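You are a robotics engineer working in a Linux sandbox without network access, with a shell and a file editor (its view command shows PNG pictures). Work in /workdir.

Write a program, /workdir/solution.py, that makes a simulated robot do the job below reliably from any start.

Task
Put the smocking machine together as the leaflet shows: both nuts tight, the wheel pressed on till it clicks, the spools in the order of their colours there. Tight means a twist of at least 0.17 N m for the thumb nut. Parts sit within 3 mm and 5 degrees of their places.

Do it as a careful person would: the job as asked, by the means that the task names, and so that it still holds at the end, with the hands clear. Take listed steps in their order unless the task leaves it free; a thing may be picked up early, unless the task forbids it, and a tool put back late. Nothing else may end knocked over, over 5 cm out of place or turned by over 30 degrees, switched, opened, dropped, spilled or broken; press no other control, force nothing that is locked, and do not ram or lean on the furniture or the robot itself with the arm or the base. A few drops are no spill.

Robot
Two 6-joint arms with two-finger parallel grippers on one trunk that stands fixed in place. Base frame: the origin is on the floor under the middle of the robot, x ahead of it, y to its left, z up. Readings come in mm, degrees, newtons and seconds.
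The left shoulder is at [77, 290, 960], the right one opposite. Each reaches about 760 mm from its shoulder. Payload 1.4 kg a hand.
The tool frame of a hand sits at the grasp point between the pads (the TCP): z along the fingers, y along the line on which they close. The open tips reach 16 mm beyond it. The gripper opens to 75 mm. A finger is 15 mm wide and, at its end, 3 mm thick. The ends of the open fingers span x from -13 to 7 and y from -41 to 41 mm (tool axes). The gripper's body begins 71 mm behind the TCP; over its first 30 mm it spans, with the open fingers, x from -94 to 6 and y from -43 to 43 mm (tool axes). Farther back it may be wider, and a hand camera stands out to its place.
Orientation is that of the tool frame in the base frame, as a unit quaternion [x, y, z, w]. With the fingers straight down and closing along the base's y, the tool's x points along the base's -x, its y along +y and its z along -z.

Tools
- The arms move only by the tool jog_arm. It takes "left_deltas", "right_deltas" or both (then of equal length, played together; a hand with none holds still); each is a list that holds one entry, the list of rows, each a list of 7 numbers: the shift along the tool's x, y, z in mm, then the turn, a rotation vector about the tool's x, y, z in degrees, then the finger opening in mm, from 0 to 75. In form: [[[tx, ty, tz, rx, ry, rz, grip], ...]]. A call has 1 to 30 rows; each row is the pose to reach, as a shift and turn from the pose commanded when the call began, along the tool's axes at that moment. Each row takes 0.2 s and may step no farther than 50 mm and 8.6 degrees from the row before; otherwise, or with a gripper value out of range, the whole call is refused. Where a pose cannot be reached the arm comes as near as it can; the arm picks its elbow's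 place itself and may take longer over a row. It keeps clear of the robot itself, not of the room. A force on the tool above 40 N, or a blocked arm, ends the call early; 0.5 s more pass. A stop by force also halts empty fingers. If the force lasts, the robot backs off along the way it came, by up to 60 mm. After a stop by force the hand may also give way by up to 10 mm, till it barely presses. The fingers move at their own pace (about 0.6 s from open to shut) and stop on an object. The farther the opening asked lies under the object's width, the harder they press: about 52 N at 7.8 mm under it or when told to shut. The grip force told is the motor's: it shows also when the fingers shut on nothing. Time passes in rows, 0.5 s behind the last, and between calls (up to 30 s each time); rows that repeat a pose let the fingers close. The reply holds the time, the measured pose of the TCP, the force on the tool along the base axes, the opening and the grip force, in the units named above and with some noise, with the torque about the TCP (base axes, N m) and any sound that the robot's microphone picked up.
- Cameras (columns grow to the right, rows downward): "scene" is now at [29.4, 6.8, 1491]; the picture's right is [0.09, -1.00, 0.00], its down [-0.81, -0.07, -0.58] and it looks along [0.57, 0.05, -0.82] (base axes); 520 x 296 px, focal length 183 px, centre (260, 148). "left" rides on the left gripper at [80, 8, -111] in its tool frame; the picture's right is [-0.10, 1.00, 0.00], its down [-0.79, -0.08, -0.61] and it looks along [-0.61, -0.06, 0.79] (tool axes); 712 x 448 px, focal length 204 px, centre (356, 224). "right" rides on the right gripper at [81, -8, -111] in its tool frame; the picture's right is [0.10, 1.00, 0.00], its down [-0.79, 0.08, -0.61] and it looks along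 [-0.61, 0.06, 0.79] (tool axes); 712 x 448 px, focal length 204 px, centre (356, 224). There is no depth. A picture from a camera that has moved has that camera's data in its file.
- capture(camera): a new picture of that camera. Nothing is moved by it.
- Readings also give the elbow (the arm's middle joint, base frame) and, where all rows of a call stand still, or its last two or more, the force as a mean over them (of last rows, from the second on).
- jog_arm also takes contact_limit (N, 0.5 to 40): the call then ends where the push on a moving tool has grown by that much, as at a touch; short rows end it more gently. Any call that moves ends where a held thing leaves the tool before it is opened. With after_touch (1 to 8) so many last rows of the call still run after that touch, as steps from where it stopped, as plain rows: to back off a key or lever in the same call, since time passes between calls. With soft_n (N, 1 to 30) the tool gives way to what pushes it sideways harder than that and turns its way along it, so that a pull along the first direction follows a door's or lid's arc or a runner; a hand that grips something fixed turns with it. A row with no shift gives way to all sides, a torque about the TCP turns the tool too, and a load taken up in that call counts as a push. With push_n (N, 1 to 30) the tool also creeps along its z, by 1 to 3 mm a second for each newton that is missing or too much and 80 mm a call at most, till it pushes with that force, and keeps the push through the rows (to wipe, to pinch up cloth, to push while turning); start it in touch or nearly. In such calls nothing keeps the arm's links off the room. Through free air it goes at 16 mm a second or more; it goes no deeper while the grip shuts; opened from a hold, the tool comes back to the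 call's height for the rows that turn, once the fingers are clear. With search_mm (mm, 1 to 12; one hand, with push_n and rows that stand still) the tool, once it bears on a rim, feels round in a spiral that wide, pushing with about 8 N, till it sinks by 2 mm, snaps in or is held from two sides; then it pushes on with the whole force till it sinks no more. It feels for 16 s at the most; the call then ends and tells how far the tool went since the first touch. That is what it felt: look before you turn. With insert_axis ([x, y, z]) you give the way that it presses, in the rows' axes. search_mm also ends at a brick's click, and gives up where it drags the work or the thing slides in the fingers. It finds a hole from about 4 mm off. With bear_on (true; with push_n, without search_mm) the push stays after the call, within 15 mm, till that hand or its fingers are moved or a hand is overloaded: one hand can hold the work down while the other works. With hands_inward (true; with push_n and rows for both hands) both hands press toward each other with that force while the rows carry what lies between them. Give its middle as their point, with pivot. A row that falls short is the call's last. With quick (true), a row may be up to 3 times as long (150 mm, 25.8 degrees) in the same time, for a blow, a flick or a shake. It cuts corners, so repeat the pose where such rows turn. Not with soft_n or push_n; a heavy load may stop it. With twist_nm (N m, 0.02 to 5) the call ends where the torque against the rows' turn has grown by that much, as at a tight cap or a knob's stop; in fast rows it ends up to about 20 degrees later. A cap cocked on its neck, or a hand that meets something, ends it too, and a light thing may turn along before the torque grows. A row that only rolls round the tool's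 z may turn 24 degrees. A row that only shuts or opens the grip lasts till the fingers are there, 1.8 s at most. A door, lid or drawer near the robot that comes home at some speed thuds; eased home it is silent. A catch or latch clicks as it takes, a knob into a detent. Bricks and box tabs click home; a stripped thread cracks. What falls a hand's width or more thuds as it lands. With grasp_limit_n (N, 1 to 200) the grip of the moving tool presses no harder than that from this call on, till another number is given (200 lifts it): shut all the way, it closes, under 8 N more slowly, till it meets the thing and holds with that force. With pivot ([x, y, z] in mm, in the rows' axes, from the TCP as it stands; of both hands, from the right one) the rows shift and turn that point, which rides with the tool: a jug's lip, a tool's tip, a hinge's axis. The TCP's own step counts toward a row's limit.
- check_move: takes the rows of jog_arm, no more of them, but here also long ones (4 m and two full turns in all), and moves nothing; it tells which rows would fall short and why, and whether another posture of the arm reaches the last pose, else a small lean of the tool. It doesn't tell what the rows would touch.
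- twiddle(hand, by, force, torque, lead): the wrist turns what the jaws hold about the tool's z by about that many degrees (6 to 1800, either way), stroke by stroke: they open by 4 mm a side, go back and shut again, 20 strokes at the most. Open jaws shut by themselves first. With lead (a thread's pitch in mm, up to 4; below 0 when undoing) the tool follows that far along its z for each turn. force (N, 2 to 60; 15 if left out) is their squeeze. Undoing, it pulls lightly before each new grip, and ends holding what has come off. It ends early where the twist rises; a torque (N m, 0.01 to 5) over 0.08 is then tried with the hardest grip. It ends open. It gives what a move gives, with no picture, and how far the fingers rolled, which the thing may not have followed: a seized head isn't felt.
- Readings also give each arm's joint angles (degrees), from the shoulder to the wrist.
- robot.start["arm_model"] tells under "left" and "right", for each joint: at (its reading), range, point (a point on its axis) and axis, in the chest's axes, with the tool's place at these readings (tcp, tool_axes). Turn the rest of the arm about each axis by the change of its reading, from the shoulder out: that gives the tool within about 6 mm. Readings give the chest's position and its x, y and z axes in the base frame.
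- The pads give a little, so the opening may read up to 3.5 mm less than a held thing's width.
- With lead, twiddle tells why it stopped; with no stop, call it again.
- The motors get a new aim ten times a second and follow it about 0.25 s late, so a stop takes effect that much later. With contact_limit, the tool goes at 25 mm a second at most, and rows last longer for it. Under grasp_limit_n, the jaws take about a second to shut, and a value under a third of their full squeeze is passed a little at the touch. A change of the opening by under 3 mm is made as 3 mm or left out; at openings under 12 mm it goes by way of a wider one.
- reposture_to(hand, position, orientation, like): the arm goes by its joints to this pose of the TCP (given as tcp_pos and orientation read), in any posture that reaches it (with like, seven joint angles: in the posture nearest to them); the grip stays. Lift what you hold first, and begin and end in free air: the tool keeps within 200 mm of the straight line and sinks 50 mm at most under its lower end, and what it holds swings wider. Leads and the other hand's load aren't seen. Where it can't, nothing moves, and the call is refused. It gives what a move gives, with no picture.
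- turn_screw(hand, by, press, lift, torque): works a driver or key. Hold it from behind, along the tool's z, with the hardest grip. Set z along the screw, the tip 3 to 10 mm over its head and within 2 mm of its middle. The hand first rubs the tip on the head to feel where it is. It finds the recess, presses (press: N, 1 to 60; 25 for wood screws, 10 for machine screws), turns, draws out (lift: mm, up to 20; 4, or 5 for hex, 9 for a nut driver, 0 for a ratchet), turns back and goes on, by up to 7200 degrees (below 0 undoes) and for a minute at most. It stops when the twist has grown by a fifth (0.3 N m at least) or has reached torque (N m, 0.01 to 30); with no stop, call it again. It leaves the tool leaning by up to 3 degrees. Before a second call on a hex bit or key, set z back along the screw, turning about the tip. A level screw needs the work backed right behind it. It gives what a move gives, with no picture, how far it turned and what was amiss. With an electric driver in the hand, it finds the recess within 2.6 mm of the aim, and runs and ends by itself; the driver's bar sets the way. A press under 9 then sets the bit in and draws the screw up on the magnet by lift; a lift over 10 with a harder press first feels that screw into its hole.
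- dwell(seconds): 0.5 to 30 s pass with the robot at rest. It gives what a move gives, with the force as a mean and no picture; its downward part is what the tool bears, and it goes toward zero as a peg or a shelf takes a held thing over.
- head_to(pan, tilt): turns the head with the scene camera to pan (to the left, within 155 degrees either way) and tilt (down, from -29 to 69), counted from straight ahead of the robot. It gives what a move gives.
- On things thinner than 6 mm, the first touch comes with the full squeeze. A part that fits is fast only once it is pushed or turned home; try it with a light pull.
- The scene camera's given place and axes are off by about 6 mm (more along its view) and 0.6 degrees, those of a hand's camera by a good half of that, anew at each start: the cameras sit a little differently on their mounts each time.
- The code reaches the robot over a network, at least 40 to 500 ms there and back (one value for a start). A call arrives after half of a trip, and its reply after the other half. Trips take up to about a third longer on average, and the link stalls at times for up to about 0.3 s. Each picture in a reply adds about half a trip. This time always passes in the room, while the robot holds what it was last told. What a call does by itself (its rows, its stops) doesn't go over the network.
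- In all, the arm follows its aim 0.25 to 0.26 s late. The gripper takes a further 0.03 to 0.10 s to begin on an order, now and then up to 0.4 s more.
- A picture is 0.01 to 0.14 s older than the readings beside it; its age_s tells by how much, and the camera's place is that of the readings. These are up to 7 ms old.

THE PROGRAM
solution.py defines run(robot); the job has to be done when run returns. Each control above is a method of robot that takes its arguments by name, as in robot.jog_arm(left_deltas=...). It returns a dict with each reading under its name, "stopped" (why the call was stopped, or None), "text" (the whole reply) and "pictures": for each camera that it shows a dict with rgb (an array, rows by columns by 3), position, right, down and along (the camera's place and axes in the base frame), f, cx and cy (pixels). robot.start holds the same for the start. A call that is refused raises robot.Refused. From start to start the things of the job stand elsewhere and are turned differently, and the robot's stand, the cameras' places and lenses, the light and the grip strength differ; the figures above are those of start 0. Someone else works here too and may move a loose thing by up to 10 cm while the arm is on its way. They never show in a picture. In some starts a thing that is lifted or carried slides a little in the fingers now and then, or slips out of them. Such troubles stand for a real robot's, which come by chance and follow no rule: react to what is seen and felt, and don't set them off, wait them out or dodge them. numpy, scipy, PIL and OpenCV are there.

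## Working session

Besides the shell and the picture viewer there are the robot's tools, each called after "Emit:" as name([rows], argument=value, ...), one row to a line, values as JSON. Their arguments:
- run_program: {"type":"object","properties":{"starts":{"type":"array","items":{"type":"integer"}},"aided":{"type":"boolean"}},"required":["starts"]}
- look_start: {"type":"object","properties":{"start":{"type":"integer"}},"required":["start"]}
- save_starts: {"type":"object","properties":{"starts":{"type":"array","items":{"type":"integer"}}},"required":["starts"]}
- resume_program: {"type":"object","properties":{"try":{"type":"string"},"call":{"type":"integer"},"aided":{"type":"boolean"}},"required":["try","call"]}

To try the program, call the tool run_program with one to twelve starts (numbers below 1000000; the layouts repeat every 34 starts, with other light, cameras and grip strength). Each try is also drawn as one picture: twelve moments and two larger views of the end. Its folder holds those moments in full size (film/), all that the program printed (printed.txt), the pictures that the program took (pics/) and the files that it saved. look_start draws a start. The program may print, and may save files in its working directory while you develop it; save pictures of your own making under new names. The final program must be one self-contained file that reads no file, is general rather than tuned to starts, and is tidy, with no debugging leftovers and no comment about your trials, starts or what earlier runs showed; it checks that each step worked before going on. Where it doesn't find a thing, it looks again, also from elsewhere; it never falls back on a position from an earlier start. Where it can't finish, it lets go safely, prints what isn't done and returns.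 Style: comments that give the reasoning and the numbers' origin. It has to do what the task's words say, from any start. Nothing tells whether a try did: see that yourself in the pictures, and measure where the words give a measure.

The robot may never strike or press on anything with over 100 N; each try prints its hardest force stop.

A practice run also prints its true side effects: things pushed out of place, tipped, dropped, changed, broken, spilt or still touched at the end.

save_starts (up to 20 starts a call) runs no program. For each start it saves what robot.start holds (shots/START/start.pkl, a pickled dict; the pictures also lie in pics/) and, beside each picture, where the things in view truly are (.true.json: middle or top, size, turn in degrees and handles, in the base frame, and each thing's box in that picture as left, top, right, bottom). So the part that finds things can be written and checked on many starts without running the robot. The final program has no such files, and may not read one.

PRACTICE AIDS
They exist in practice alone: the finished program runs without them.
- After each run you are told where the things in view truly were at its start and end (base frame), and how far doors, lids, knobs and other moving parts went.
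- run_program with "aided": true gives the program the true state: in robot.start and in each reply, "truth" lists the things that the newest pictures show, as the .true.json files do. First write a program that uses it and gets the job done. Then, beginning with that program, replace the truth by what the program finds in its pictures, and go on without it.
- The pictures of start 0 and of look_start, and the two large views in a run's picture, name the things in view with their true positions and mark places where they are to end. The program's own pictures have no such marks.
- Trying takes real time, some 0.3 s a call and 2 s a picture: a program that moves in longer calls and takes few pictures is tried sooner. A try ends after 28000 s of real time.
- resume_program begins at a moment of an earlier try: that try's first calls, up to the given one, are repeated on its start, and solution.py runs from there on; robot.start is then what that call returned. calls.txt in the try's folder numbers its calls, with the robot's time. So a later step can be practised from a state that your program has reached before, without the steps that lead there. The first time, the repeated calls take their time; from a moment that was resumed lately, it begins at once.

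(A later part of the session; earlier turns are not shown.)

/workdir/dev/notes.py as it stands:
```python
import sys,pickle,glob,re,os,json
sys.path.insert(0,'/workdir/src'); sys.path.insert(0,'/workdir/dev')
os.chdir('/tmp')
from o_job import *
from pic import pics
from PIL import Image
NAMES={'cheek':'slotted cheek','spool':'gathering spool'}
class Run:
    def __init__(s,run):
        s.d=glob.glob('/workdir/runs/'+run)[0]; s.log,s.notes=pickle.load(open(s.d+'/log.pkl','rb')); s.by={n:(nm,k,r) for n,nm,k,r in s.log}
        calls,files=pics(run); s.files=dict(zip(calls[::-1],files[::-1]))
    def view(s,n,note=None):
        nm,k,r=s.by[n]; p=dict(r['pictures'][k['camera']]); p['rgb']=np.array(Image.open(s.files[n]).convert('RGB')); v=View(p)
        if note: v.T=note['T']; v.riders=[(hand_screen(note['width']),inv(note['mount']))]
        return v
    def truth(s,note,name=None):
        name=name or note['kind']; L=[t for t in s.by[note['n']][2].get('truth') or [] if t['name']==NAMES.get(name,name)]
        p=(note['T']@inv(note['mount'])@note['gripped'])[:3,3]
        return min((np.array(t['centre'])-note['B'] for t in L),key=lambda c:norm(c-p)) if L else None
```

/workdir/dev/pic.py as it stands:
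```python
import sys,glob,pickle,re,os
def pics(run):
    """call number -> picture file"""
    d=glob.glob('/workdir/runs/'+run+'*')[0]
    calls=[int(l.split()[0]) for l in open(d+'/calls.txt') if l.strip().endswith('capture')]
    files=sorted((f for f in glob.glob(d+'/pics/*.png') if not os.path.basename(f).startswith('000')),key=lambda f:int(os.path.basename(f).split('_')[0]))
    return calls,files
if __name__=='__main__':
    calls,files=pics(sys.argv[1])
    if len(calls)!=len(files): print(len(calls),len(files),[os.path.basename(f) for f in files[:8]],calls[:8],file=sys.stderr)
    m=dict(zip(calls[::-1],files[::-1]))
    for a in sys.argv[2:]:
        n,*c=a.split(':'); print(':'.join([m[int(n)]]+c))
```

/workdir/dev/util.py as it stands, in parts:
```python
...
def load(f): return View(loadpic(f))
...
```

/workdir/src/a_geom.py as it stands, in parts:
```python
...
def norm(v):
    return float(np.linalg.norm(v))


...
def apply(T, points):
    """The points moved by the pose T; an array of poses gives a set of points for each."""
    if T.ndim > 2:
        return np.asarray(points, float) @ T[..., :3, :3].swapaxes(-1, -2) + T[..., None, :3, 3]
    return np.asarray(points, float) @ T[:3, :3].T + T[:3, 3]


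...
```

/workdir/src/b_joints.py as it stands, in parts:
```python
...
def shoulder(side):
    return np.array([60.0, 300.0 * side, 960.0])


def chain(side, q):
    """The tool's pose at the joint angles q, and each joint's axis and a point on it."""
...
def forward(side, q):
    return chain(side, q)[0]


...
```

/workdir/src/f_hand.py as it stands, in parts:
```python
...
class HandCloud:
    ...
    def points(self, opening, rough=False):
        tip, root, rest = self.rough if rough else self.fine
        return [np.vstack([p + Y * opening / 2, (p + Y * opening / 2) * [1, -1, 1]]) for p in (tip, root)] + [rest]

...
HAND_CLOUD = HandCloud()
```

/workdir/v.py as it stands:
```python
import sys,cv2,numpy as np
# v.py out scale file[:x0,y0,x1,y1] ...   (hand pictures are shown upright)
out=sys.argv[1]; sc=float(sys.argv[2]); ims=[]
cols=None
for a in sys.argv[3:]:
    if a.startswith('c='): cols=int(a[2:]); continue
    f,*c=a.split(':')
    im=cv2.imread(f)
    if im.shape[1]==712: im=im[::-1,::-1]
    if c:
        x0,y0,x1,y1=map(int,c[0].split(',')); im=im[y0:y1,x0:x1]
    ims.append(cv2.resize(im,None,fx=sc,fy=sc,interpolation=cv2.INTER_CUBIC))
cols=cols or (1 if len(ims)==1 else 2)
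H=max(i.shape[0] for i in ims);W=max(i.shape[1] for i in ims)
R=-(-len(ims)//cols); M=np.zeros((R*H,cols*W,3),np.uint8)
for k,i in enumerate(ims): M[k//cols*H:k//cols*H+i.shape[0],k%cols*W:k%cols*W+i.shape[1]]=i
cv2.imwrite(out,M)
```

View /tmp/a.png

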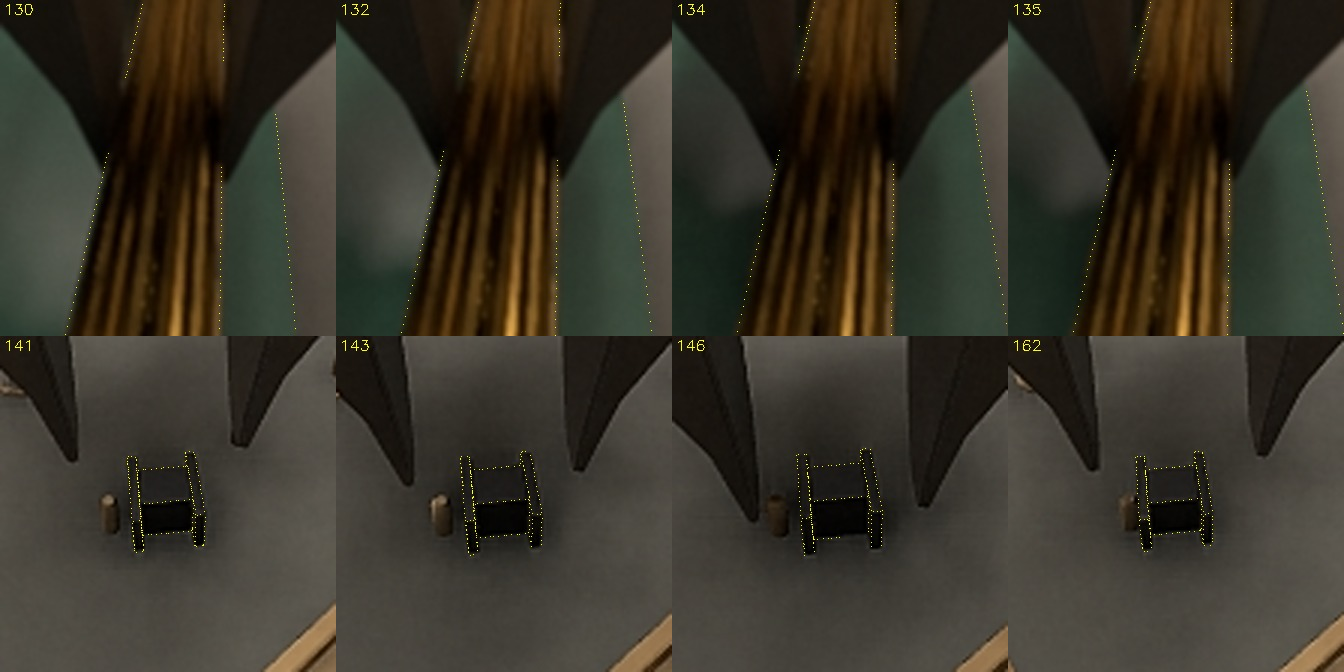

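```bash
cd /workdir; cat src/e_find.py
```

```text
from e_view import *
# ----------------------------------------------------------------------------
# Finding parts: patches that stand out from the surface under them, then the kind and pose that explain their edges
# ----------------------------------------------------------------------------

TABLE_TOP = np.array([[-228.0, -590.0], [300.0, 650.0]])  # where parts are looked for: the free part of the table


def paint(labels, view, corners, value):
    """Fills the outline of a convex body into a picture of labels."""
    local = apply(inv(view.T), corners)
    front, behind = local[local[:, 2] >= 5], local[local[:, 2] < 5]
    if len(front):  # what lies behind the camera is cut off
        cuts = [a + (b - a) * (a[2] - 5) / (a[2] - b[2]) for a in front for b in behind]
        local = np.vstack([front] + cuts)
        uv = view.centre + view.f * local[:, :2] / local[:, 2:]
        cv2.fillConvexPoly(labels, cv2.convexHull(np.round(uv).astype(np.int32)), value)


def surfaces(view, world):
    """For each pixel the number of the bare surface that it should show (1 table, 2 mat, ...), else 0."""
    labels = np.zeros(view.size[::-1], np.uint8)
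    paint(labels, view, box_corners((*TABLE_TOP[0] + 2, TABLE), (*TABLE_TOP[1], TABLE)), 1)
    floors = world.floors()
    for number, (solid, T) in enumerate(floors, 2):
        lo, hi = solid.corners.min(0), solid.corners.max(0)
        inset = 5.5 if number == 2 else 1.0  # the mat has a wooden rim
        paint(labels, view, apply(T, solid.corners), 0)
        paint(labels, view, apply(T, box_corners((*lo[:2] + inset, hi[2]), (*hi[:2] - inset, hi[2]))), number)
    for shape, T in world.bodies() + [(s, view.T @ T) for s, T in view.riders]:
        for solid in shape.solids:
            if not any(solid is floor for floor, _ in floors):
                paint(labels, view, apply(T, solid.corners), 0)
    kernel = np.ones((5, 5), np.uint8)
    return np.where(cv2.erode(labels, kernel) == cv2.dilate(labels, kernel), labels, 0)


def oddness(view, world):
    """For each pixel whether it differs from the surface round it: from -1 (no) to 1 (yes), 0 where there is no telling."""
    labels = surfaces(view, world)
    tone, odd = view.tone * np.float32([1, 2, 2]), np.zeros(labels.shape, np.float32)
    for number in np.unique(labels[labels > 0]):
        mine = labels == number
        usual = np.median(tone[mine], axis=0)
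        for limit in (0.3, 0.15):  # wood grain and soft shadows stay under 0.15
            weight = (mine * (0.01 + (np.linalg.norm(tone - usual, axis=2) < limit))).astype(np.float32)
            usual = cv2.blur(tone * weight[..., None], (61, 61)) / (cv2.blur(weight, (61, 61))[..., None] + 1e-6)
        odd[mine] = np.clip((np.linalg.norm(tone - usual, axis=2)[mine] - 0.18) / 0.1, -1, 1)
    return odd


def sharpness(view, points):
    """Pixels per mm at these points; 0 outside the picture."""
    uv, depth = view.project(points)
    return view.inside(uv, 6) * (depth > 20) * view.f / np.linalg.norm(points - view.T[:3, 3], axis=-1)


def patches(views, world):
    """Places where the views agree that something lies that is not known, the plainest first."""
    x, y = np.meshgrid(*[np.arange(lo, hi, 2.0) for lo, hi in TABLE_TOP.T], indexing="ij")
    grid = np.stack([x, y, x], -1)
    grid[..., 2] = world.level(grid) + 4
    bare = world.relief().height(grid, 0) < grid[..., 2]
    total, weights = 0, 0
    for view in views:
        view.odd = oddness(view, world)
        uv = view.project(grid)[0]
        weight = bare * sharpness(view, grid).clip(0, 1.5) ** 3
        total = total + weight * sample(np.maximum(view.odd, 0), uv)
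        weights = weights + weight * sample(np.abs(view.odd), uv)
    mean = cv2.GaussianBlur(total, (0, 0), 2.5) / (cv2.GaussianBlur(weights, (0, 0), 2.5) + 0.05)
    mean *= cv2.GaussianBlur(np.float32(bare), (0, 0), 2.5)
    patches.map = mean  # DEV
    peaks = (mean == cv2.dilate(mean, np.ones((5, 5)))) & (mean > 0.4)
    _, _, stats, middles = cv2.connectedComponentsWithStats(np.uint8(mean > 0.5))
    for column, row in middles[1:][stats[1:, cv2.CC_STAT_AREA] > 150]:  # a long part's peak may be far from its middle
        peaks[int(row), int(column)] = True
    return grid[peaks][distinct(mean[peaks], grid[peaks], 11, 30)] if peaks.any() else []


def best_views(views, point, others, count):
    """The views that show the surroundings of a point largest and least hidden."""
    near = point + box_corners((-9, -9, 0), (9, 9, 10))
    worth = np.array([(sharpness(v, near).clip(0, 1.3) * ~v.hidden(near, others)).mean() for v in views])
    return [views[k] for k in np.argsort(-worth)[:count] if worth[k] > max(0.3, 0.4 * worth.max())]


def close_up(view, spot, radius):
    """What lies round a spot, redrawn at one pixel a mm as if the camera looked straight at it."""
    eye = view.T[:3, 3]
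    R = swing(view.T[:3, 2], spot - eye) @ view.T[:3, :3]
    u, v = np.meshgrid(*[np.arange(-radius, radius) + 0.5] * 2)
    uv = view.project(spot + u[..., None] * R[:, 0] + v[..., None] * R[:, 1])[0]
    rgb = cv2.GaussianBlur(view.rgb, (0, 0), 0.35 * view.f / view.project(spot)[1])
    near = View(dict(rgb=sample(rgb, uv), position=eye, right=R[:, 0], down=R[:, 1], along=R[:, 2], f=norm(spot - eye), cx=radius, cy=radius))
    near.riders = [(shape, inv(near.T) @ view.T @ T) for shape, T in view.riders]
    near.odd = sample(view.odd, uv) * view.inside(uv)
    return near


def postures(kind, spot, world):
    """The ways in which a part may lie at a spot, as (pose, leaning). Next to a step it may lean on that, tipped
    over one of its own edges."""
    ways = circle(0 * Z, Z, 1.0, 24)[0]
    levels = world.level(spot + ways * 24)
    uphill, found = unit((levels - levels.mean()) @ ways), []
    for rest in kind.rests:
        period = 0 if kind.round and abs(rest[2, 2]) > 0.9 else 180 if len(kind.flips) > 1 else 360
        reach = np.linalg.norm((kind.corners @ rest.T)[:, :2], axis=1).max()
        for yaw in np.linspace(0, period, int(np.radians(period) * reach / 4.5) + 1, endpoint=False):
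            R = rot(Z, yaw)
            found += [(kind.resting(R @ rest, *spot[:2], level), False) for level in np.unique(levels)]
            for side, lean in itertools.product((R @ X, -R @ X, R @ Y, -R @ Y) if period else [uphill], (14, 30, 44)):
                if side @ uphill > 0.3:
                    found.append((kind.resting(rot(np.cross(side, Z), lean) @ R @ rest, *spot[:2], levels.min()), True))
    return found


def silhouette(view, shape, T):
    mask = np.zeros(view.size[::-1], np.uint8)
    for solid in shape.solids:
        paint(mask, view, apply(T, solid.corners), 1)
    return mask


def best_shift(views, kind, T, reach=16):
    """The score of the level shift of the pose T that agrees best with close-ups, and the shifted pose."""
    shifts = np.zeros(((reach + 1) ** 2, 3))
    shifts[:, :2], score = np.mgrid[-reach:reach + 1:2, -reach:reach + 1:2].reshape(2, -1).T, 0
    for view in views:
        points, tangents, weights = view.edges([(kind.shape, T)])
        uv, normal = view.normals(points, tangents)
        k = np.round(np.arctan2(normal[:, 1], normal[:, 0]) * DIRECTIONS / np.pi).astype(int) % DIRECTIONS
        moves = view.project(T[:3, 3] + shifts)[0] - view.project(T[:3, 3])[0]
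        at = np.round(uv + moves[:, None]).clip(0, view.size - 1).astype(int)
        score = score + (view.edge_maps(1.4)[k, at[..., 1], at[..., 0]] - 0.07) @ weights
        covered = cv2.matchTemplate(np.pad(view.odd, reach), np.float32(silhouette(view, kind.shape, T)), cv2.TM_CCORR)
        score = score + 0.02 * sample(covered, moves[None] + reach)[0]
    return score.max(), shifted(T, shifts[score.argmax()])


def resting_belief(leaning, doubt):
    """What is known of a part's pose before it is looked at: lying flat fixes its height and tilt."""
    return belief((doubt, doubt, 1.5 if leaning else 0.15), (6, 6, 2 * doubt) if leaning else (0.4, 0.4, 2 * doubt))


class Offer:
    """One explanation of a patch. Its score counts the pixels of edge that are found, less a third for each that
    should be, and a twentieth for each pixel of its area that stands out."""

    def __init__(self, views, kind, T, leaning, others):
        fit = fit_thing(views, kind.shape, T, T, resting_belief(leaning, 4), others, (3, 2, 1.3, 0.9))
        masks = [silhouette(view, kind.shape, fit.T) > 0 for view in views]
        covered = sum(view.odd[mask].sum() for view, mask in zip(views, masks))
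        self.kind, self.T, self.leaning, self.share = kind, fit.T, leaning, fit.share
        self.odd = covered / max(sum(mask.sum() for mask in masks), 1)
        self.score = (fit.found - fit.visible / 3 + covered / 20) / len(views) * (0.9 if leaning else 1)

    def rests(self, world, relief):
        """Whether a part can lie so: it touches what is under it, and is not inside anything but a thin peg."""
        cloud = apply(self.T, self.kind.cloud)
        above = cloud[:, 2] - relief.height(cloud, 0)
        if self.leaning:
            return (above < -2).mean() < 0.04 and (cloud[:, 2] - relief.height(cloud, 2))[cloud[:, 2] > cloud[:, 2].min() + 4].min() < 3
        return (above < -2).mean() < 0.08 and np.abs(world.level(self.T[:3, 3] + box_corners((-3, -3, 0), (3, 3, 0))) - cloud[:, 2].min()).min() < 1.5


def explain(views, world, spot, kinds):
    """What may lie at a spot, the best offer first."""
    others, relief = world.bodies(), world.relief()
    radius = int(max(np.linalg.norm(kind.corners, axis=1).max() for kind in kinds)) + 26
    views = [close_up(view, spot, radius) for view in best_views(views, spot, others, 4)]
    if not views:
        return []
    others = [(shape, T) for shape, T in others if any(norm(apply(T, s.middle) - spot) < s.radius + 120 for s in shape.solids)]
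    guesses = [(*best_shift(views[:3], kind, T), kind, leaning) for kind in kinds for T, leaning in postures(kind, spot, world)]
    guesses.sort(key=lambda guess: -guess[0])
    offers = [Offer(views, kind, T, leaning, others) for kind, leaning in itertools.product(kinds, (False, True))
              for score, T, *_ in [g for g in guesses if g[2] is kind and g[3] == leaning][:5] if score > max(0, 0.55 * guesses[0][0])]
    return sorted((offer for offer in offers if offer.rests(world, relief)), key=lambda offer: -offer.score)


def shade(view, points):
    """The logarithm of the red, green and blue at these points; the 8 keeps the grain of dark areas down."""
    return np.log(sample(view.rgb, view.project(points)[0][None])[0] + 8.0)


def thread_colour(views, world, spool):
    """The colour of a spool's thread. It is taken against the grey mat, since each camera has its own cast."""
    round_it = circle(0 * Z, Z, 1.0, 36)[0]
    normals = np.tile(round_it, (5, 1)) @ spool.T[:3, :3].T
    points = apply(spool.T, np.vstack([round_it * 11.2 + Z * z for z in (-8, -4, 0, 4, 8)]))
    colours = []
    for view in views:
        facing = (normals * unit(view.T[:3, 3] - points)).sum(1) * sharpness(view, points) > 0.25
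        seen = points[facing & ~view.hidden(points, world.bodies())]
        mat = view.rgb[surfaces(view, world) == 2] if len(seen) else []
        if len(mat) > 1000:
            colours.append(shade(view, seen) - np.log(np.median(mat, axis=0) + 8))
    return np.median(np.vstack(colours), axis=0) if colours else None


def check_loose(views, world):
    """Marks the loose parts as lost that the views should show well and don't. Returns them."""
    gone = []
    for thing in world.loose():
        others = world.bodies(but=thing)
        near = [view for view in best_views(views, thing.T[:3, 3], others, 3) if sharpness(view, thing.T[:3, 3]) > 0.6]
        if near:
            fit = fit_thing(near, thing.kind.shape, thing.T, thing.T, resting_belief(thing.leaning, 1.5), others, (2, 1.3, 0.9))
            if fit.visible > 70 and fit.share < 0.5: trace("  weak", thing.kind.name, thing.T[:3, 3], "%.2f %d" % (fit.share, fit.visible))  # DEV
            if fit.visible > 70 and fit.share < 0.3:
                gone.append(thing)
    for thing in gone:
        thing.lost = True
    return gone


def check_holders(views, world):
    """Looks for lost parts in the board's rack, cradle and stand."""
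    for kind, T in HOLDERS:
        thing = next((t for t in world.lost() if t.kind is kind), None)
        if thing and all(norm(t.T[:3, 3] - T[:3, 3]) > 15 for t in world.loose()):
            others = world.bodies()
            starts = [T @ pose(Z * slid) for slid in ((0, -6, 6, -12, 12) if kind in (DRIVE_ROLLER, TOP_ROLLER) else (0,))]
            near = best_views(views, T[:3, 3], others, 4)
            fit = best_fit([fit_thing(near, kind.shape, start, start, belief((1, 1.5, 0.3), 0.5), others) for start in starts])
            trace("holder", kind.name, "%.2f %d" % (fit.share, fit.found), gap(fit.T, T))  # DEV
            if fit.share > 0.5 and fit.found > 100:
                thing.T, thing.lost, thing.leaning = fit.T, False, False


def place_lost(views, world):
    """Gives the lost parts their places, as far as the views show them. A part that is found hides its own patch
    and edges from the search for the next."""
    def accept(offer):
        mine = [t for t in world.lost() if t.kind is offer.kind]
        if mine and offer.rests(world, world.relief()):
            thing, others = min(mine, key=lambda t: 0 if t.T is None else norm(t.T[:3, 3] - offer.T[:3, 3])), world.bodies()
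            thing.T = fit_thing(best_views(views, offer.T[:3, 3], others, 4), thing.kind.shape, offer.T, offer.T,
                                resting_belief(offer.leaning, 1.5), others, (1.5, 1, 0.8)).T
            thing.lost, thing.leaning = False, offer.leaning
            found.append(thing)
            trace("found", thing.kind.name, thing.T[:3, 3], thing.T[2, :3], offer.leaning, "%d %.2f %.2f" % (offer.score, offer.share, offer.odd))  # DEV

    def taken(spot):
        return any(np.linalg.norm((apply(t.T, t.kind.cloud) - spot)[:, :2], axis=1).min() < 5 for t in found)

    check_holders(views, world)
    found = []
    for least_score in (70, 45):  # a part's outline scores 55 or more, shadows and the board's corners under 45
        doubtful = []
        for spot in patches(views, world) if world.lost() else []:
            kinds = [kind for kind in PARTS if any(t.kind is kind for t in world.lost())]
            for offer in explain(views, world, spot, kinds)[:1] if kinds and not taken(spot) else []:
                if offer.score > 70 and offer.share > 0.6 and offer.odd > 0.5:
                    accept(offer)
                elif offer.score > least_score and offer.share > 0.5 and offer.odd > -0.1:
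                    doubtful.append(offer)
        for offer in sorted(doubtful, key=lambda offer: -offer.score):
            accept(offer)
    for thing in found:
        if thing.kind is SPOOL:
            thing.colour = thread_colour(views, world, thing)
```

```bash
cd /workdir; grep -B60 -m1 "left arm does not reach" runs/031_start136/trace.txt | grep -E "=====|  rim|  seat|TROUBLE|miss" | cut -c1-150 | tail -14; python - <<'E'
import pickle,numpy as np
def show(run,arm,calls):
    log=pickle.load(open('/workdir/runs/031_start%d/log.pkl'%run,'rb'))[0]
    for n,nm,k,r in log:
        if n in calls and nm=='jog_arm': print(run,n,r.get(arm+'_tcp_pos'),r.get(arm+'_joint angles'),r.get(arm+'_elbow'),[v for a,v in r.items() if 'reach' in a])
show(136,'left',range(818,829))
import glob
for d in sorted(glob.glob('/workdir/runs/0[23]*')):
    try: log=pickle.load(open(d+'/log.pkl','rb'))
    except Exception: continue
    log=log[0] if isinstance(log,tuple) else log
    for n,nm,k,r in log:
        for a,v in r.items():
            if 'reach' in a:
                arm=a.split()[0]; print(d[-12:],n,arm,r.get(arm+'_tcp_pos'),r.get(arm+'_joint angles'),r.get(arm+'_elbow'),str(v)[:70])
E
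```

```text
  miss [-0.14  0.16 -0.53]
  miss [ 3.46 -0.01  3.97]
  miss [ 1.32  0.94 -1.27]
  rim 22.0 [0. 0. 0.] 23.7 [-8.2  9.2  7.3] [ 3.21  1.85 -0.06]
  miss [ 1.92  1.95 -0.9 ]
  miss [ 6.66 -4.24  4.95]
  miss [ 1.41  0.78 -1.3 ]
  rim 22.0 [0. 0. 0.] 23.5 [ 5.7 -4.7 10. ] [1.69 0.58 0.1 ]
  miss [ 1.15  0.06 -1.53]
  rim 22.0 [-1.2  0.   0. ] 13.2 [-5.2  4.4 -0.6] [ 0.14 -0.46  0.13]
  seat 10.9 [-7.5  8.5 10.5]
  seat 9.3 [-9.8  9.3 11.2]
  seat 7.1 [-9.4  8.9  9.3]
TROUBLE spool 3 from the left the left arm does not reach there 827 2145.6
136 818 [460.4, -110.1, 823.0] [46.2, 68.4, 0.0, 34.5, 53.6, 90.6, -4.3] [244.1, 108.0, 1057.1] []
136 820 [461.1, -109.7, 811.5] [46.0, 68.4, 0.0, 37.1, 50.9, 90.3, -4.3] [244.0, 109.0, 1056.9] []
136 822 [460.8, -109.5, 805.9] [46.0, 68.7, 0.0, 37.7, 50.2, 90.4, -4.3] [244.9, 108.0, 1056.2] []
136 824 [461.0, -109.1, 804.5] [46.1, 68.9, 0.0, 37.6, 50.2, 90.6, -4.1] [244.9, 108.0, 1055.0] []
136 826 [461.1, -108.6, 802.5] [46.0, 69.0, 0.0, 37.9, 50.0, 90.4, -4.1] [244.9, 108.0, 1055.0] []
136 828 [462.0, -108.8, 805.2] [45.9, 69.7, 0.0, 36.0, 51.4, 90.4, -4.1] [245.8, 107.9, 1052.1] []
s/020_start7 292 right [243.3, -90.3, 900.2] [41.2, 1.3, 0.0, 121.6, 59.0, 90.6, 116.9] [79.1, -282.9, 1223.9] row 22 (row 22: joint 6 at its end (1 is at the shoulder); short by 16
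031_start144 447 left [246.2, -287.1, 830.3] [75.4, 60.6, 0.0, 53.8, 34.0, 86.6, -74.9] [122.9, 58.1, 1090.0] row 19 (row 19: the arm would meet the robot's body; short by 5.0 mm a
031_start144 456 left [245.2, -286.4, 831.4] [75.5, 59.6, 0.0, 55.7, 32.6, 86.7, -75.2] [121.8, 59.9, 1092.8] row 19 (row 19: the arm would meet the robot's body; short by 4.0 mm a
031_start144 471 left [243.2, -287.8, 831.6] [75.7, 60.2, 0.0, 54.5, 33.7, 86.4, -75.3] [122.1, 58.9, 1091.1] row 16 (row 16: the arm would meet the robot's body; short by 14.0 mm 
031_start144 486 left [244.1, -288.9, 832.0] [75.7, 60.4, 0.0, 54.0, 33.7, 86.9, -75.2] [120.8, 58.0, 1089.9] row 16 (row 16: the arm would meet the robot's body; short by 14.0 mm 
031_start155 381 right [410.7, -503.2, 867.8] [-37.8, 59.9, 0.0, 46.3, 87.9, 69.2, -6.9] [255.9, -452.0, 1092.1] row 11 (row 11: joint 4 at its end (1 is at the shoulder); short by 6.
031_start162 55 left [177.5, 218.7, 876.4] [27.6, -8.2, 0.0, 138.0, 56.1, 87.5, 13.4] [43.9, 308.0, 1221.0] row 6 (row 6: the arm would meet the robot's body; short by 13.0 mm an
031_start166 163 left [312.0, 28.8, 826.8] [54.9, 16.7, 0.0, 126.5, 11.7, 119.2, 53.4] [115.1, 221.0, 1213.0] row 19 (row 19: the arm would meet the robot's body; short by 13.0 mm 
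031_start166 166 left [315.2, 26.3, 828.9] [54.7, 16.9, 0.0, 126.1, 11.4, 119.2, 53.4] [115.9, 221.2, 1213.1] row 2 (row 2: the arm would meet the robot's body; short by 10.0 mm an
031_start166 169 left [315.2, 25.9, 828.6] [54.8, 16.9, 0.0, 126.1, 11.2, 119.2, 53.5] [116.0, 221.1, 1213.0] row 2 (row 2: the arm would meet the robot's body; short by 12.0 mm an
031_start166 172 left [313.9, 26.8, 830.6] [54.9, 15.8, 0.0, 127.5, 9.9, 119.3, 53.4] [113.0, 225.1, 1214.1] row 2 (row 2: the arm would meet the robot's body; short by 12.0 mm an
031_start166 175 left [315.7, 27.5, 830.6] [54.6, 15.8, 0.0, 127.5, 9.7, 119.3, 53.4] [113.0, 225.0, 1214.2] row 1 (row 1: the arm would meet the robot's body; short by 4.0 mm and
031_start166 178 left [316.9, 23.9, 831.4] [54.8, 16.1, 0.0, 127.2, 9.2, 119.3, 53.4] [114.0, 224.1, 1213.9] row 2 (row 2: the arm would meet the robot's body; short by 13.0 mm an
```

```bash
cd /workdir; export OMP_NUM_THREADS=1; cat > /tmp/b1.py <<'E'
import sys; sys.path.insert(0,'/workdir/dev')
from notes import *
P=np.vstack(HAND_CLOUD.points(60))
def feats(side,q):
    T,axes,pts=chain(side,q); p=apply(T,P)
    beam=np.linalg.norm(np.maximum(np.c_[p[:,0]-125,p[:,2]-900],0),axis=1).min()
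    def col(c,top): return np.linalg.norm(np.c_[(p-c)[:,:2],np.maximum(p[:,2]-top,0)],axis=1).min()
    links=np.vstack([np.linspace(pts[k],pts[k+1],12) for k in (1,2,3)])
    return beam,col(shoulder(side),1000),col(shoulder(-side),1000),np.hypot(p[:,0],p[:,1]).min(),np.hypot(links[:,0],links[:,1]).min(),p[:,0].min()
good=[];bad=[]
for d in sorted(glob.glob('/workdir/runs/0[23]*')):
    try: log=pickle.load(open(d+'/log.pkl','rb'))
    except Exception: continue
    log=log[0] if isinstance(log,tuple) else log
    for n,nm,k,r in log:
        if nm!='jog_arm' or 'refused' in r: continue
        for arm,side in (('left',1),('right',-1)):
            if arm+'_deltas' in k:
                q=np.delete(np.array(r[arm+'_joint angles']),2); why=str(r.get(arm+' hand out of reach',''))+''.join(str(v) for a,v in r.items() if 'reach' in a and arm in a)
                if 'body' in why: print(d[-12:],n,arm,np.round(feats(side,q)),'cam',(forward(side,q)@[80,0,-111,1])[:3].round())
                elif r[arm+'_tcp_pos'][0]<360: good.append((*feats(side,q),side*q[0],*q))
good=np.array(good); print(len(good)); np.set_printoptions(linewidth=150,suppress=True)
for k in range(6): print(k,good[np.argsort(good[:,k])[[0,3,10,30]]][:,:6].round().tolist())
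E
python /tmp/b1.py; python v.py /tmp/a.png 1 runs/031_start144/film.png c=1; python -c "
import cv2;print(cv2.imread('/workdir/runs/031_start144/film.png').shape)"; ls runs/031_start144/film
```

```text
031_start144 447 left [  9. 487.  86. 243. 134. 134.] cam [ 309. -195.  910.]
031_start144 456 left [  8. 484.  86. 240. 133. 133.] cam [ 308. -194.  911.]
031_start144 471 left [  6. 486.  84. 241. 132. 131.] cam [ 306. -196.  910.]
031_start144 486 left [  7. 487.  84. 242. 132. 132.] cam [ 307. -197.  912.]
031_start162 55 left [ 36.  37. 481. 226. 294.  73.] cam [113. 237. 996.]
031_start166 163 left [ 24. 264. 303. 153. 222. 149.] cam [181.  23. 867.]
031_start166 166 left [ 27. 267. 302. 156. 222. 152.] cam [184.  21. 867.]
031_start166 169 left [ 27. 267. 301. 155. 222. 152.] cam [184.  20. 867.]
031_start166 172 left [ 25. 264. 302. 154. 222. 150.] cam [182.  22. 868.]
031_start166 175 left [ 27. 265. 303. 156. 223. 152.] cam [184.  22. 868.]
031_start166 178 left [ 28. 268. 300. 156. 222. 153.] cam [185.  20. 867.]
1244
0 [[21.0, 263.0, 301.0, 149.0, 238.0, 146.0], [23.0, 264.0, 301.0, 151.0, 239.0, 148.0], [26.0, 286.0, 289.0, 154.0, 246.0, 151.0], [33.0, 268.0, 303.0, 161.0, 245.0, 158.0]]
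1 [[74.0, 60.0, 562.0, 285.0, 306.0, 117.0], [72.0, 63.0, 530.0, 280.0, 305.0, 111.0], [47.0, 114.0, 483.0, 243.0, 306.0, 169.0], [94.0, 126.0, 525.0, 303.0, 304.0, 174.0]]
2 [[36.0, 311.0, 179.0, 161.0, 175.0, 161.0], [38.0, 312.0, 179.0, 163.0, 176.0, 163.0], [55.0, 408.0, 206.0, 223.0, 189.0, 180.0], [109.0, 441.0, 228.0, 258.0, 192.0, 234.0]]
3 [[35.0, 236.0, 231.0, 142.0, 183.0, 125.0], [22.0, 265.0, 300.0, 150.0, 238.0, 147.0], [27.0, 300.0, 267.0, 154.0, 227.0, 152.0], [36.0, 258.0, 315.0, 161.0, 247.0, 161.0]]
4 [[43.0, 328.0, 230.0, 190.0, 174.0, 168.0], [44.0, 328.0, 230.0, 190.0, 175.0, 169.0], [59.0, 330.0, 231.0, 193.0, 176.0, 171.0], [54.0, 407.0, 206.0, 222.0, 189.0, 179.0]]
5 [[72.0, 63.0, 528.0, 279.0, 305.0, 110.0], [75.0, 62.0, 575.0, 301.0, 307.0, 119.0], [108.0, 274.0, 297.0, 150.0, 237.0, 150.0], [29.0, 267.0, 301.0, 157.0, 223.0, 154.0]]
(1000, 1280, 3)
00_0s.png
01_51s.png
02_122s.png
03_229s.png
04_323s.png
05_501s.png
06_697s.png
07_1035s.png
08_1214s.png
09_1500s.png
10_1783s.png
11_2190s.png
```

```bash
cd /workdir; for s in 138 136 157; do echo "## $s"; awk '/^strokes/{f=1} /===== hand wheel/{f=0} f' runs/031_start$s/trace.txt | grep -E "^strokes|stroke |stop |^nut|TROUBLE|DONE" | sed -E "s/'grasp_limit_n': //; s/'twist_nm'/tw/; s/stopped in //; s/; the commanded pose is now the measured one//" | awk '!/\{15\}/' | awk '/^nut/{n=$0; next} {if(n&&/stroke |stop /)print n; n=""; print}' | cut -c1-120 | head -42; done
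```

```text
## 138
strokes right 45 -1.0 70 -25 5.436508505701832
nut 0.79 [-0.13 -0.94  0.87] #487 T(-0.0 0.2 -0.4) yaw -26 tilt 0
  stroke {40, tw: 0.25} 0.18 0.18 23.8 -24 [-8.   -5.67  1.38]
nut 0.77 [-0.04 -0.81  0.51] #491 T(-0.1 0.1 -0.0) yaw -120 tilt 0
  stop row 9 (right hand): the torque grew by the amount asked [ 0.04 -0.08 -0.11]
  stroke {40, tw: 0.25} 0.25 -0.11 23.2 44 [-8.5 -2.3 -1.1]
nut 0.77 [-0.34 -0.81  0.55] #499 T(0.2 0.1 -0.0) yaw -132 tilt 0
  stroke {40, tw: 0.25} 0.18 0.18 23.0 -23 [-7.37 -6.19  1.37]
nut 0.79 [-0.27 -0.74  0.58] #506 T(0.1 0.0 -0.1) yaw -134 tilt 0
  stop row 13 (right hand): the held thing left the tool [-0.09  0.02 -0.09]
TROUBLE right thumb nut row 13 (right hand): the held thing left the tool 512 1123.1
strokes right 45 -1.0 70 -25 5.4302817207801635
nut 0.78 [-0.47 -0.79  0.58] #544 T(0.3 1.1 -0.1) yaw -137 tilt 0
  stop row 16 (right hand): the torque grew by the amount asked [-0.05  0.06 -0.08]
  stroke {40, tw: 0.25} 0.25 -0.08 23.2 2 [5.5 3.2 1.3]
nut 0.78 [-0.27 -1.34  0.76] #550 T(-0.2 0.7 -0.3) yaw -138 tilt 0
  stop row 12 (right hand): the held thing left the tool [-0.02  0.04 -0.1 ]
TROUBLE right thumb nut row 12 (right hand): the held thing left the tool 554 1210.1
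strokes right 45 -1.0 70 -25 5.433083034042685
nut 0.78 [-0.32 -0.62  0.55] #576 T(-0.1 0.8 -0.0) yaw -137 tilt 0
  stop row 13 (right hand): the held thing left the tool [ 0.   -0.05  0.02]
TROUBLE right thumb nut row 13 (right hand): the held thing left the tool 577 1262.1
strokes right 45 -1.0 70 -25 5.432722940971624
nut 0.57 [1.12 0.11 2.51] #603 T(9.4 5.1 -2.0) yaw -118 tilt 9
  stop row 15 (right hand): the held thing left the tool [ 0.08 -0.06  0.03]
TROUBLE right thumb nut row 15 (right hand): the held thing left the tool 605 1321.6
TROUBLE left thumb nut the left thumb nut does not sit right 704 1589.8
TROUBLE left thumb nut the thumb nut is not where it was 762 1782.1
TROUBLE left thumb nut the part for the left thumb nut is missing 818 1966.9
TROUBLE left thumb nut the part for the left thumb nut is missing 876 2157.9
TROUBLE left thumb nut the part for the left thumb nut is missing 932 2341.8
TROUBLE left thumb nut the left arm does not reach there 990 2532.9
## 136
strokes right 25 -1.0 85 -55 2.8370829905407
nut 0.78 [-0.09 -0.65  0.43] #387 T(0.0 0.6 0.1) yaw -143 tilt 0
  stop row 8 (right hand): the torque grew by the amount asked [ 0.   -0.13 -0.11]
  stroke {40, tw: 0.25} 0.25 -0.11 23.1 67 [-10.    0.   -2.7]
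nut 0.79 [ 0.01 -0.67  0.43] #391 T(-0.1 0.6 0.1) yaw -148 tilt 0
  stop row 10 (right hand): the torque grew by the amount asked [-0.02  0.03 -0.23]
  stroke {40, tw: 0.25} 0.25 -0.23 23.1 64 [-8.1 -1.6 -2.3]
DONE right thumb nut 396 988.3
TROUBLE left thumb nut the machine's base is not to be seen 440 1088.7
TROUBLE left thumb nut the machine's base is not to be seen 476 1186.4
strokes right 40 -1.0 80 -20 4.9083473708883165
nut 0.66 [0.04 0.01 1.  ] #590 T(0.1 1.2 -0.5) yaw -12 tilt 0
  stop row 14 (right hand): the torque grew by the amount asked [-0.04  0.12 -0.4 ]
  stroke {40, tw: 0.25} 0.25 -0.40 23.1 28 [6.4 4.5 2. ]
nut 0.69 [-0.11 -0.42  0.94] #594 T(-0.4 0.6 -0.4) yaw -43 tilt 0
  stop row 14 (right hand): the held thing left the tool [0.06 0.04 0.02]
TROUBLE left thumb nut row 14 (right hand): the held thing left the tool 598 1593.5
strokes right 40 -1.0 80 -20 4.871653325110501
nut 0.70 [-0.44 -0.63  1.15] #638 T(0.7 1.7 -0.6) yaw -45 tilt 1
  stop row 18 (right hand): the held thing left the tool [-0.14  0.05 -0.03]
TROUBLE left thumb nut row 18 (right hand): the held thing left the tool 643 1716.7
## 157
strokes right 40 -1.0 60 -45 4.571310026629541
nut 0.70 [-0.35 -1.74  1.16] #567 T(1.2 1.3 -0.6) yaw 127 tilt 0
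  stop row 21 (right hand): the held thing left the tool [-0.05 -0.06 -0.02]
TROUBLE right thumb nut row 21 (right hand): the held thing left the tool 568 1464.0
strokes right 40 -1.0 60 -50 4.558888565993854
nut 0.72 [-0.57 -1.47  1.12] #578 T(1.6 1.0 -0.6) yaw 126 tilt 0
  stop row 22 (right hand): the held thing left the tool [-0.04 -0.09 -0.04]
TROUBLE right thumb nut row 22 (right hand): the held thing left the tool 579 1502.0
strokes right 40 -1.0 60 -45 4.5642275806534025
nut 0.61 [ 1.23 -2.01 -0.28] #607 T(-0.8 -4.6 0.8) yaw 126 tilt 4
  stop row 6 (right hand): the torque grew by the amount asked [ 0.07 -0.09 -0.08]
  stroke {40, tw: 0.25} 0.25 -0.08 22.8 50 [-9.   1.2 -2.7]
nut 0.77 [-0.23 -0.82  0.48] #612 T(-0.3 0.3 0.1) yaw 122 tilt 0
  stop row 7 (right hand): the torque grew by the amount asked [ 0.04 -0.1  -0.11]
  stroke {40, tw: 0.25} 0.25 -0.11 23.2 47 [-9.6  1.1 -1.6]
DONE right thumb nut 617 1586.4
strokes right 45 -1.0 65 -20 6.162997630108095
nut 0.68 [ 0.01 -0.45  0.97] #745 T(0.9 -0.1 -0.4) yaw 39 tilt 0
  stroke {40, tw: 0.25} 0.10 0.10 23.6 -20 [-9.03 -5.61  2.65]
nut 0.68 [-0.33 -0.74  0.67] #749 T(0.9 0.8 -0.1) yaw -46 tilt 0
  stroke {40, tw: 0.25} 0.09 0.09 22.8 -19 [-8.75 -5.95  2.11]
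nut 0.71 [-0.   -0.17  0.41] #753 T(0.6 0.2 0.1) yaw -130 tilt 0
  stop row 11 (right hand): the torque grew by the amount asked [ 0.02  0.03 -0.12]
  stroke {40, tw: 0.25} 0.25 -0.12 22.8 21 [2.8 2.  0.5]
nut 0.70 [-0.31 -0.29  0.43] #757 T(0.6 0.6 0.1) yaw -157 tilt 0
  stop row 8 (right hand): the torque grew by the amount asked [ 0.09 -0.04 -0.09]
  stroke {40, tw: 0.25} 0.25 -0.09 23.2 42 [-8.6 -2.2 -0.3]
DONE left thumb nut 764 2062.8
```

```bash
cd /workdir; python - <<'E'
import pickle,numpy as np
def show(run,arm,a,b):
    log,notes=pickle.load(open('/workdir/runs/031_start%d/log.pkl'%run,'rb')); B=notes[0]['B']
    for n,nm,k,r in log:
        if a<=n<=b and nm=='jog_arm' and arm+'_deltas' in k:
            t=[((np.array(x['centre'])-B).astype(int).tolist(),int(x['yaw']),x['tilt']) for x in r.get('truth') or [] if x['name'] in('thumb nut','slotted cheek') and abs(x['centre'][1]-B[1]+85)<25 and x['centre'][2]>780]
            rows=k[arm+'_deltas'][0]
            print(n,len(rows),np.round(rows[-1]).astype(int),r.get(arm+'_tcp_pos'),r.get(arm+'_force'),r.get(arm+'_gripper_width'),t)
show(138,'right',573,581); print(); show(138,'right',598,609); print(); show(157,'right',602,610)
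E
```

```text
573 18 [-12  45  22 -35 -12 -44  36] [598.6, -98.0, 874.2] [-10.1, -0.8, 0.4] 35.8 [([30, -82, 798], -90, 8), ([51, -79, 836], -137, 8)]
575 7 [12 -2 13  0 -1  0 36] [598.1, -97.3, 855.9] [0.2, 0.7, 1.9] 35.8 [([25, -84, 795], -90, 0), ([42, -84, 836], -137, 0)]
577 22 [-3 15 17 67 -1 68  0] [588.8, -83.3, 855.3] [-4.1, -1.4, 2.7] 0.0 [([31, -82, 799], -90, 10), ([54, -79, 836], -118, 10)]
578 21 [ 116 -283 -289    5   46    3    0] [329.1, -400.2, 950.8] [5.4, -1.5, 0.9] 0.0 [([31, -82, 799], -90, 10), ([54, -79, 836], -118, 10)]

598 9 [-23 -85   2   6 -15  14  75] [580.2, -144.9, 877.6] [8.6, 3.3, -0.4] 74.8 [([31, -82, 799], -90, 10), ([54, -79, 836], -118, 10)]
600 18 [-13  44  22 -35 -12 -44  36] [599.2, -97.8, 875.5] [-12.1, -1.4, -0.8] 35.8 [([31, -82, 799], -90, 10), ([54, -79, 836], -118, 10)]
602 7 [12 -2 13  0 -1  0 36] [600.5, -97.6, 857.9] [-5.4, 0.2, 2.4] 35.8 [([31, -82, 799], -90, 9), ([54, -79, 836], -118, 9)]
604 4 [-5  1 -4  0  0  0 36] [599.3, -95.8, 858.7] [10.5, 1.0, 0.1] 35.8 [([31, -82, 799], -90, 9), ([53, -79, 836], -118, 9)]
605 22 [-1 14 20 66 -1 68  0] [590.4, -82.9, 854.5] [-2.0, 0.1, 1.8] 0.0 [([31, -81, 799], -90, 9), ([53, -78, 836], -119, 9)]
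606 21 [  77 -334 -246    1   45   -7    0] [330.5, -400.2, 948.2] [6.1, -1.4, 1.5] 0.0 [([31, -81, 799], -90, 9), ([53, -78, 836], -119, 9)]

602 10 [-42 -70  10   7 -15  15  75] [586.1, -283.8, 871.7] [1.2, 0.0, 3.7] 74.9 [([26, -88, 796], -90, 4), ([43, -91, 836], 126, 4)]
604 20 [ -9  42  10 -35 -10 -50  36] [600.0, -244.0, 868.6] [0.1, -0.3, 2.4] 36.1 [([26, -88, 796], -90, 4), ([43, -91, 836], 126, 4)]
606 7 [12  0 13  0  0  0 36] [600.0, -246.0, 850.9] [-0.3, 0.1, 2.6] 36.1 [([26, -88, 796], -90, 4), ([43, -91, 836], 126, 4)]
608 5 [ 3  0  0  0  1  1 36] [599.8, -246.6, 848.9] [-4.4, 0.5, 0.8] 36.1 [([26, -88, 796], -90, 4), ([43, -91, 836], 126, 4)]
609 24 [-5 12 11 67  1 81  0] [599.3, -242.2, 848.0] [-9.0, 1.2, -2.7] 22.8 [([26, -85, 795], -91, 0), ([42, -85, 836], 122, 0)]
610 2 [0 0 0 0 0 0 0] [599.2, -242.2, 848.0] [-9.1, 1.4, -1.9] 22.8 [([26, -85, 795], -90, 0), ([42, -85, 836], 122, 0)]
```

```bash
cd /workdir; awk '/#603/{f=1} /===== hand wheel/{f=0} f' runs/031_start138/trace.txt | grep -E "=====|  rim|  seat|TROUBLE|^sits thumb|hanging|found|width|sight|  hold" | sed -E 's/ alt [0-9. ]+\[[^]]*\]//' | cut -c1-130 | head -48; python - <<'E'
import pickle,numpy as np
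log,notes=pickle.load(open('/workdir/runs/031_start138/log.pkl','rb')); B=notes[0]['B']; last=None
for n,nm,k,r in log:
    t=[((np.array(x['centre'])-B).astype(int).tolist(),x['tilt']) for x in r.get('truth') or [] if x['name']=='thumb nut' and x['centre'][1]-B[1]>-60]
    if n>600 and t and (last is None or abs(t[0][1]-last[0][1])>8 or np.abs(np.subtract(t[0][0],last[0][0])).max()>12): print(n,t,end='; '); last=t
E
```

```text
TROUBLE right thumb nut stopped in row 15 (right hand): the held thing left the tool; the commanded pose is now the measured one 6
sits thumb nut 0.76 420 [ 5.21  4.74  1.24 -3.13  7.07 -0.  ] [0.5  0.76 0.54] [ 42.41 -84.28 838.01]
sits thumb nut 0.68 319 [ 2.82  2.99  2.99 -2.33  8.47  0.02] [0.46 0.68 0.59] [ 42.51 -84.17 838.01]
found spool [-85.04 134.49 764.49] [-0.02  0.01  1.  ] False 150 0.80 0.91
found spool [ -2.11 128.88 764.42] [ 0.   -0.01  1.  ] False 128 0.81 0.70
found spool [-88.36 247.45 764.27] [-0.   -0.02  1.  ] False 150 0.84 0.97
found spool [-27.63 374.8  764.27] [ 0. -0.  1.] False 114 0.81 0.45
found spool [-69.47 360.9  764.34] [ 0.   -0.01  1.  ] False 106 0.76 0.44
found thumb nut [-169.57 -393.59  755.94] [-0.  0. -1.] False 69 0.61 0.55
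===== thumb nut [-169.57 -393.59  755.94] right 39.5 to [-140.   -180.    761.16] call 655
sight thumb nut 0.68 141 [-0.    2.06 -0.02  0.09 -0.14 -0.05] #658 T(-0.4 -0.5 0.1)
sight thumb nut 0.66 144 [ 0.02 -0.13 -0.02  0.08 -0.02  0.01] #660 T(-0.5 -0.3 0.1)
sight thumb nut 0.63 148 [ 0.04  0.17 -0.03  0.03 -0.08 -0.01] #662 T(-0.5 -0.5 0.1)
  width 23.2 24.6 [-0.35  0.31  4.13]
  hold 0.57 113 [ 0.1 -0.  -0.1 -0.   0.  -0. ] 23.2 [ 0.8 -1.1 -4.1] #665 T(-0.2 -0.9 0.5)
  hold 0.46 90 SLID [-0.1  0.2 -1.5  9.2  9.2 -0. ] 23.0 [ 0.1 -0.5  1.7] #669 T(0.0 -0.2 0.9)
sight thumb nut 0.67 161 [-5.01  2.69  0.04 -0.11 -0.1  -1.12] #673 T(4.6 -4.5 -0.2)
===== thumb nut [-147.59 -177.49  761.2 ] right 7.3 to [ 47.18  85.   835.47] call 673
sight thumb nut 0.61 91 [ 1.43 -0.84  0.    0.12  0.13  2.37] #676 T(3.2 -3.7 -0.2)
sight thumb nut 0.62 88 [-0.43 -0.62  0.02  0.08  0.07 -2.14] #679 T(3.6 -3.0 -0.2)
sight thumb nut 0.62 95 [ 0.39 -0.09  0.01 -0.09 -0.1   1.65] #683 T(3.2 -3.0 -0.2)
  width 23.8 24.6 [ 3.18  0.87 -0.7 ]
  hold 0.52 65 SLID [ 0.4 -0.5  0.6 -3.3 -3.2  0. ] 23.8 [ 0.6 -0.1 -3.5] #686 T(2.7 -2.6 -1.4)
  hold 0.65 95 [-0.  -0.   0.3  0.1 -0.1  0. ] 23.8 [-0.3 -0.3  2.3] #690 T(0.4 0.3 2.8)
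  hold 0.70 103 [-0.1 -0.   0.3  0.1 -0.1 -0. ] 23.8 [0.6 0.3 2.5] #692 T(1.2 -0.2 3.5)
  hold 0.74 95 [-0.  -0.   0.2  0.1 -0.1  0. ] 23.8 [-4.3 -3.3 -1.7] #694 T(1.6 0.5 3.1)
  rim 8.7 [0. 0. 0.] -0.5 [-4.3 -3.3 -1.7] [-1.26 -0.54  0.07]
  hold 0.74 109 [-0.  -0.   0.3  0.1 -0.1 -0. ] 23.8 [-2.8 -2.6  2. ] #696 T(1.3 0.6 3.6)
  seat 0.9 [-2.8 -2.6  2. ]
sits thumb nut 0.53 174 [-0.12 -2.56  4.14 -3.29  2.8   0.  ] [0.33 0.51 0.53] [ 41.49  85.46 842.08]
sits thumb nut 0.44 417 [ 0.66 -1.13 -1.21 -1.57 -0.5  -0.01] [0.44 0.49 0.49] [ 41.49  85.46 842.08]
hanging thumb nut 0.51 394 [ 3.99 -1.    3.86 -4.88  1.79 -0.18]
TROUBLE left thumb nut the left thumb nut does not sit right 704 1589.8
sits thumb nut 0.86 96 [-1.51  0.13 -1.61  0.58 -0.5  -0.  ] [0.86 0.64 0.68] [ 42.13 -84.54 837.99]
hanging thumb nut 0.59 226 [  0.42   0.24  -0.53   6.43 -14.59   0.51]
===== thumb nut [ 41.9   85.7  841.55] left 2.8 to [ 41.49  85.46 835.48] call 760
sight thumb nut 0.38 65 [ 3.36  0.18  0.37 -2.13 -4.81 -1.25] #762 T(-3.3 -0.9 -5.9)
TROUBLE left thumb nut the thumb nut is not where it was 762 1782.1
sits thumb nut 0.86 94 [-1.78 -0.03 -1.61  0.26 -0.92  0.  ] [0.86 0.64 0.67] [ 42.16 -84.77 838.  ]
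hanging thumb nut 0.52 216 [-3.08  0.9  -0.13  2.74  5.04 -0.06]
TROUBLE left thumb nut the part for the left thumb nut is missing 818 1966.9
sits thumb nut 0.90 90 [-1.74  0.01 -1.65  0.31 -0.62 -0.  ] [0.9  0.63 0.64] [ 42.16 -84.77 838.  ]
hanging thumb nut 0.56 210 [ -0.88  -1.12   0.35   7.92 -13.12   0.8 ]
TROUBLE left thumb nut the part for the left thumb nut is missing 876 2157.9
sits thumb nut 0.87 99 [-1.74 -0.07 -1.66 -0.09 -0.42 -0.  ] [0.87 0.65 0.65] [ 42.16 -84.77 838.  ]
found spool [-85.06 135.03 763.77] [ 0.01 -0.01  1.  ] False 163 0.88 0.98
found spool [ -2.05 128.94 763.92] [ 0.01 -0.02  1.  ] False 140 0.83 0.82
found spool [-88.39 247.26 764.12] [ 0.   -0.01  1.  ] False 143 0.82 0.96
688 [([-7, -51, 852], 141)]; 689 [([40, 83, 855], 174)]; 693 [([42, 85, 838], 175)]; 
```

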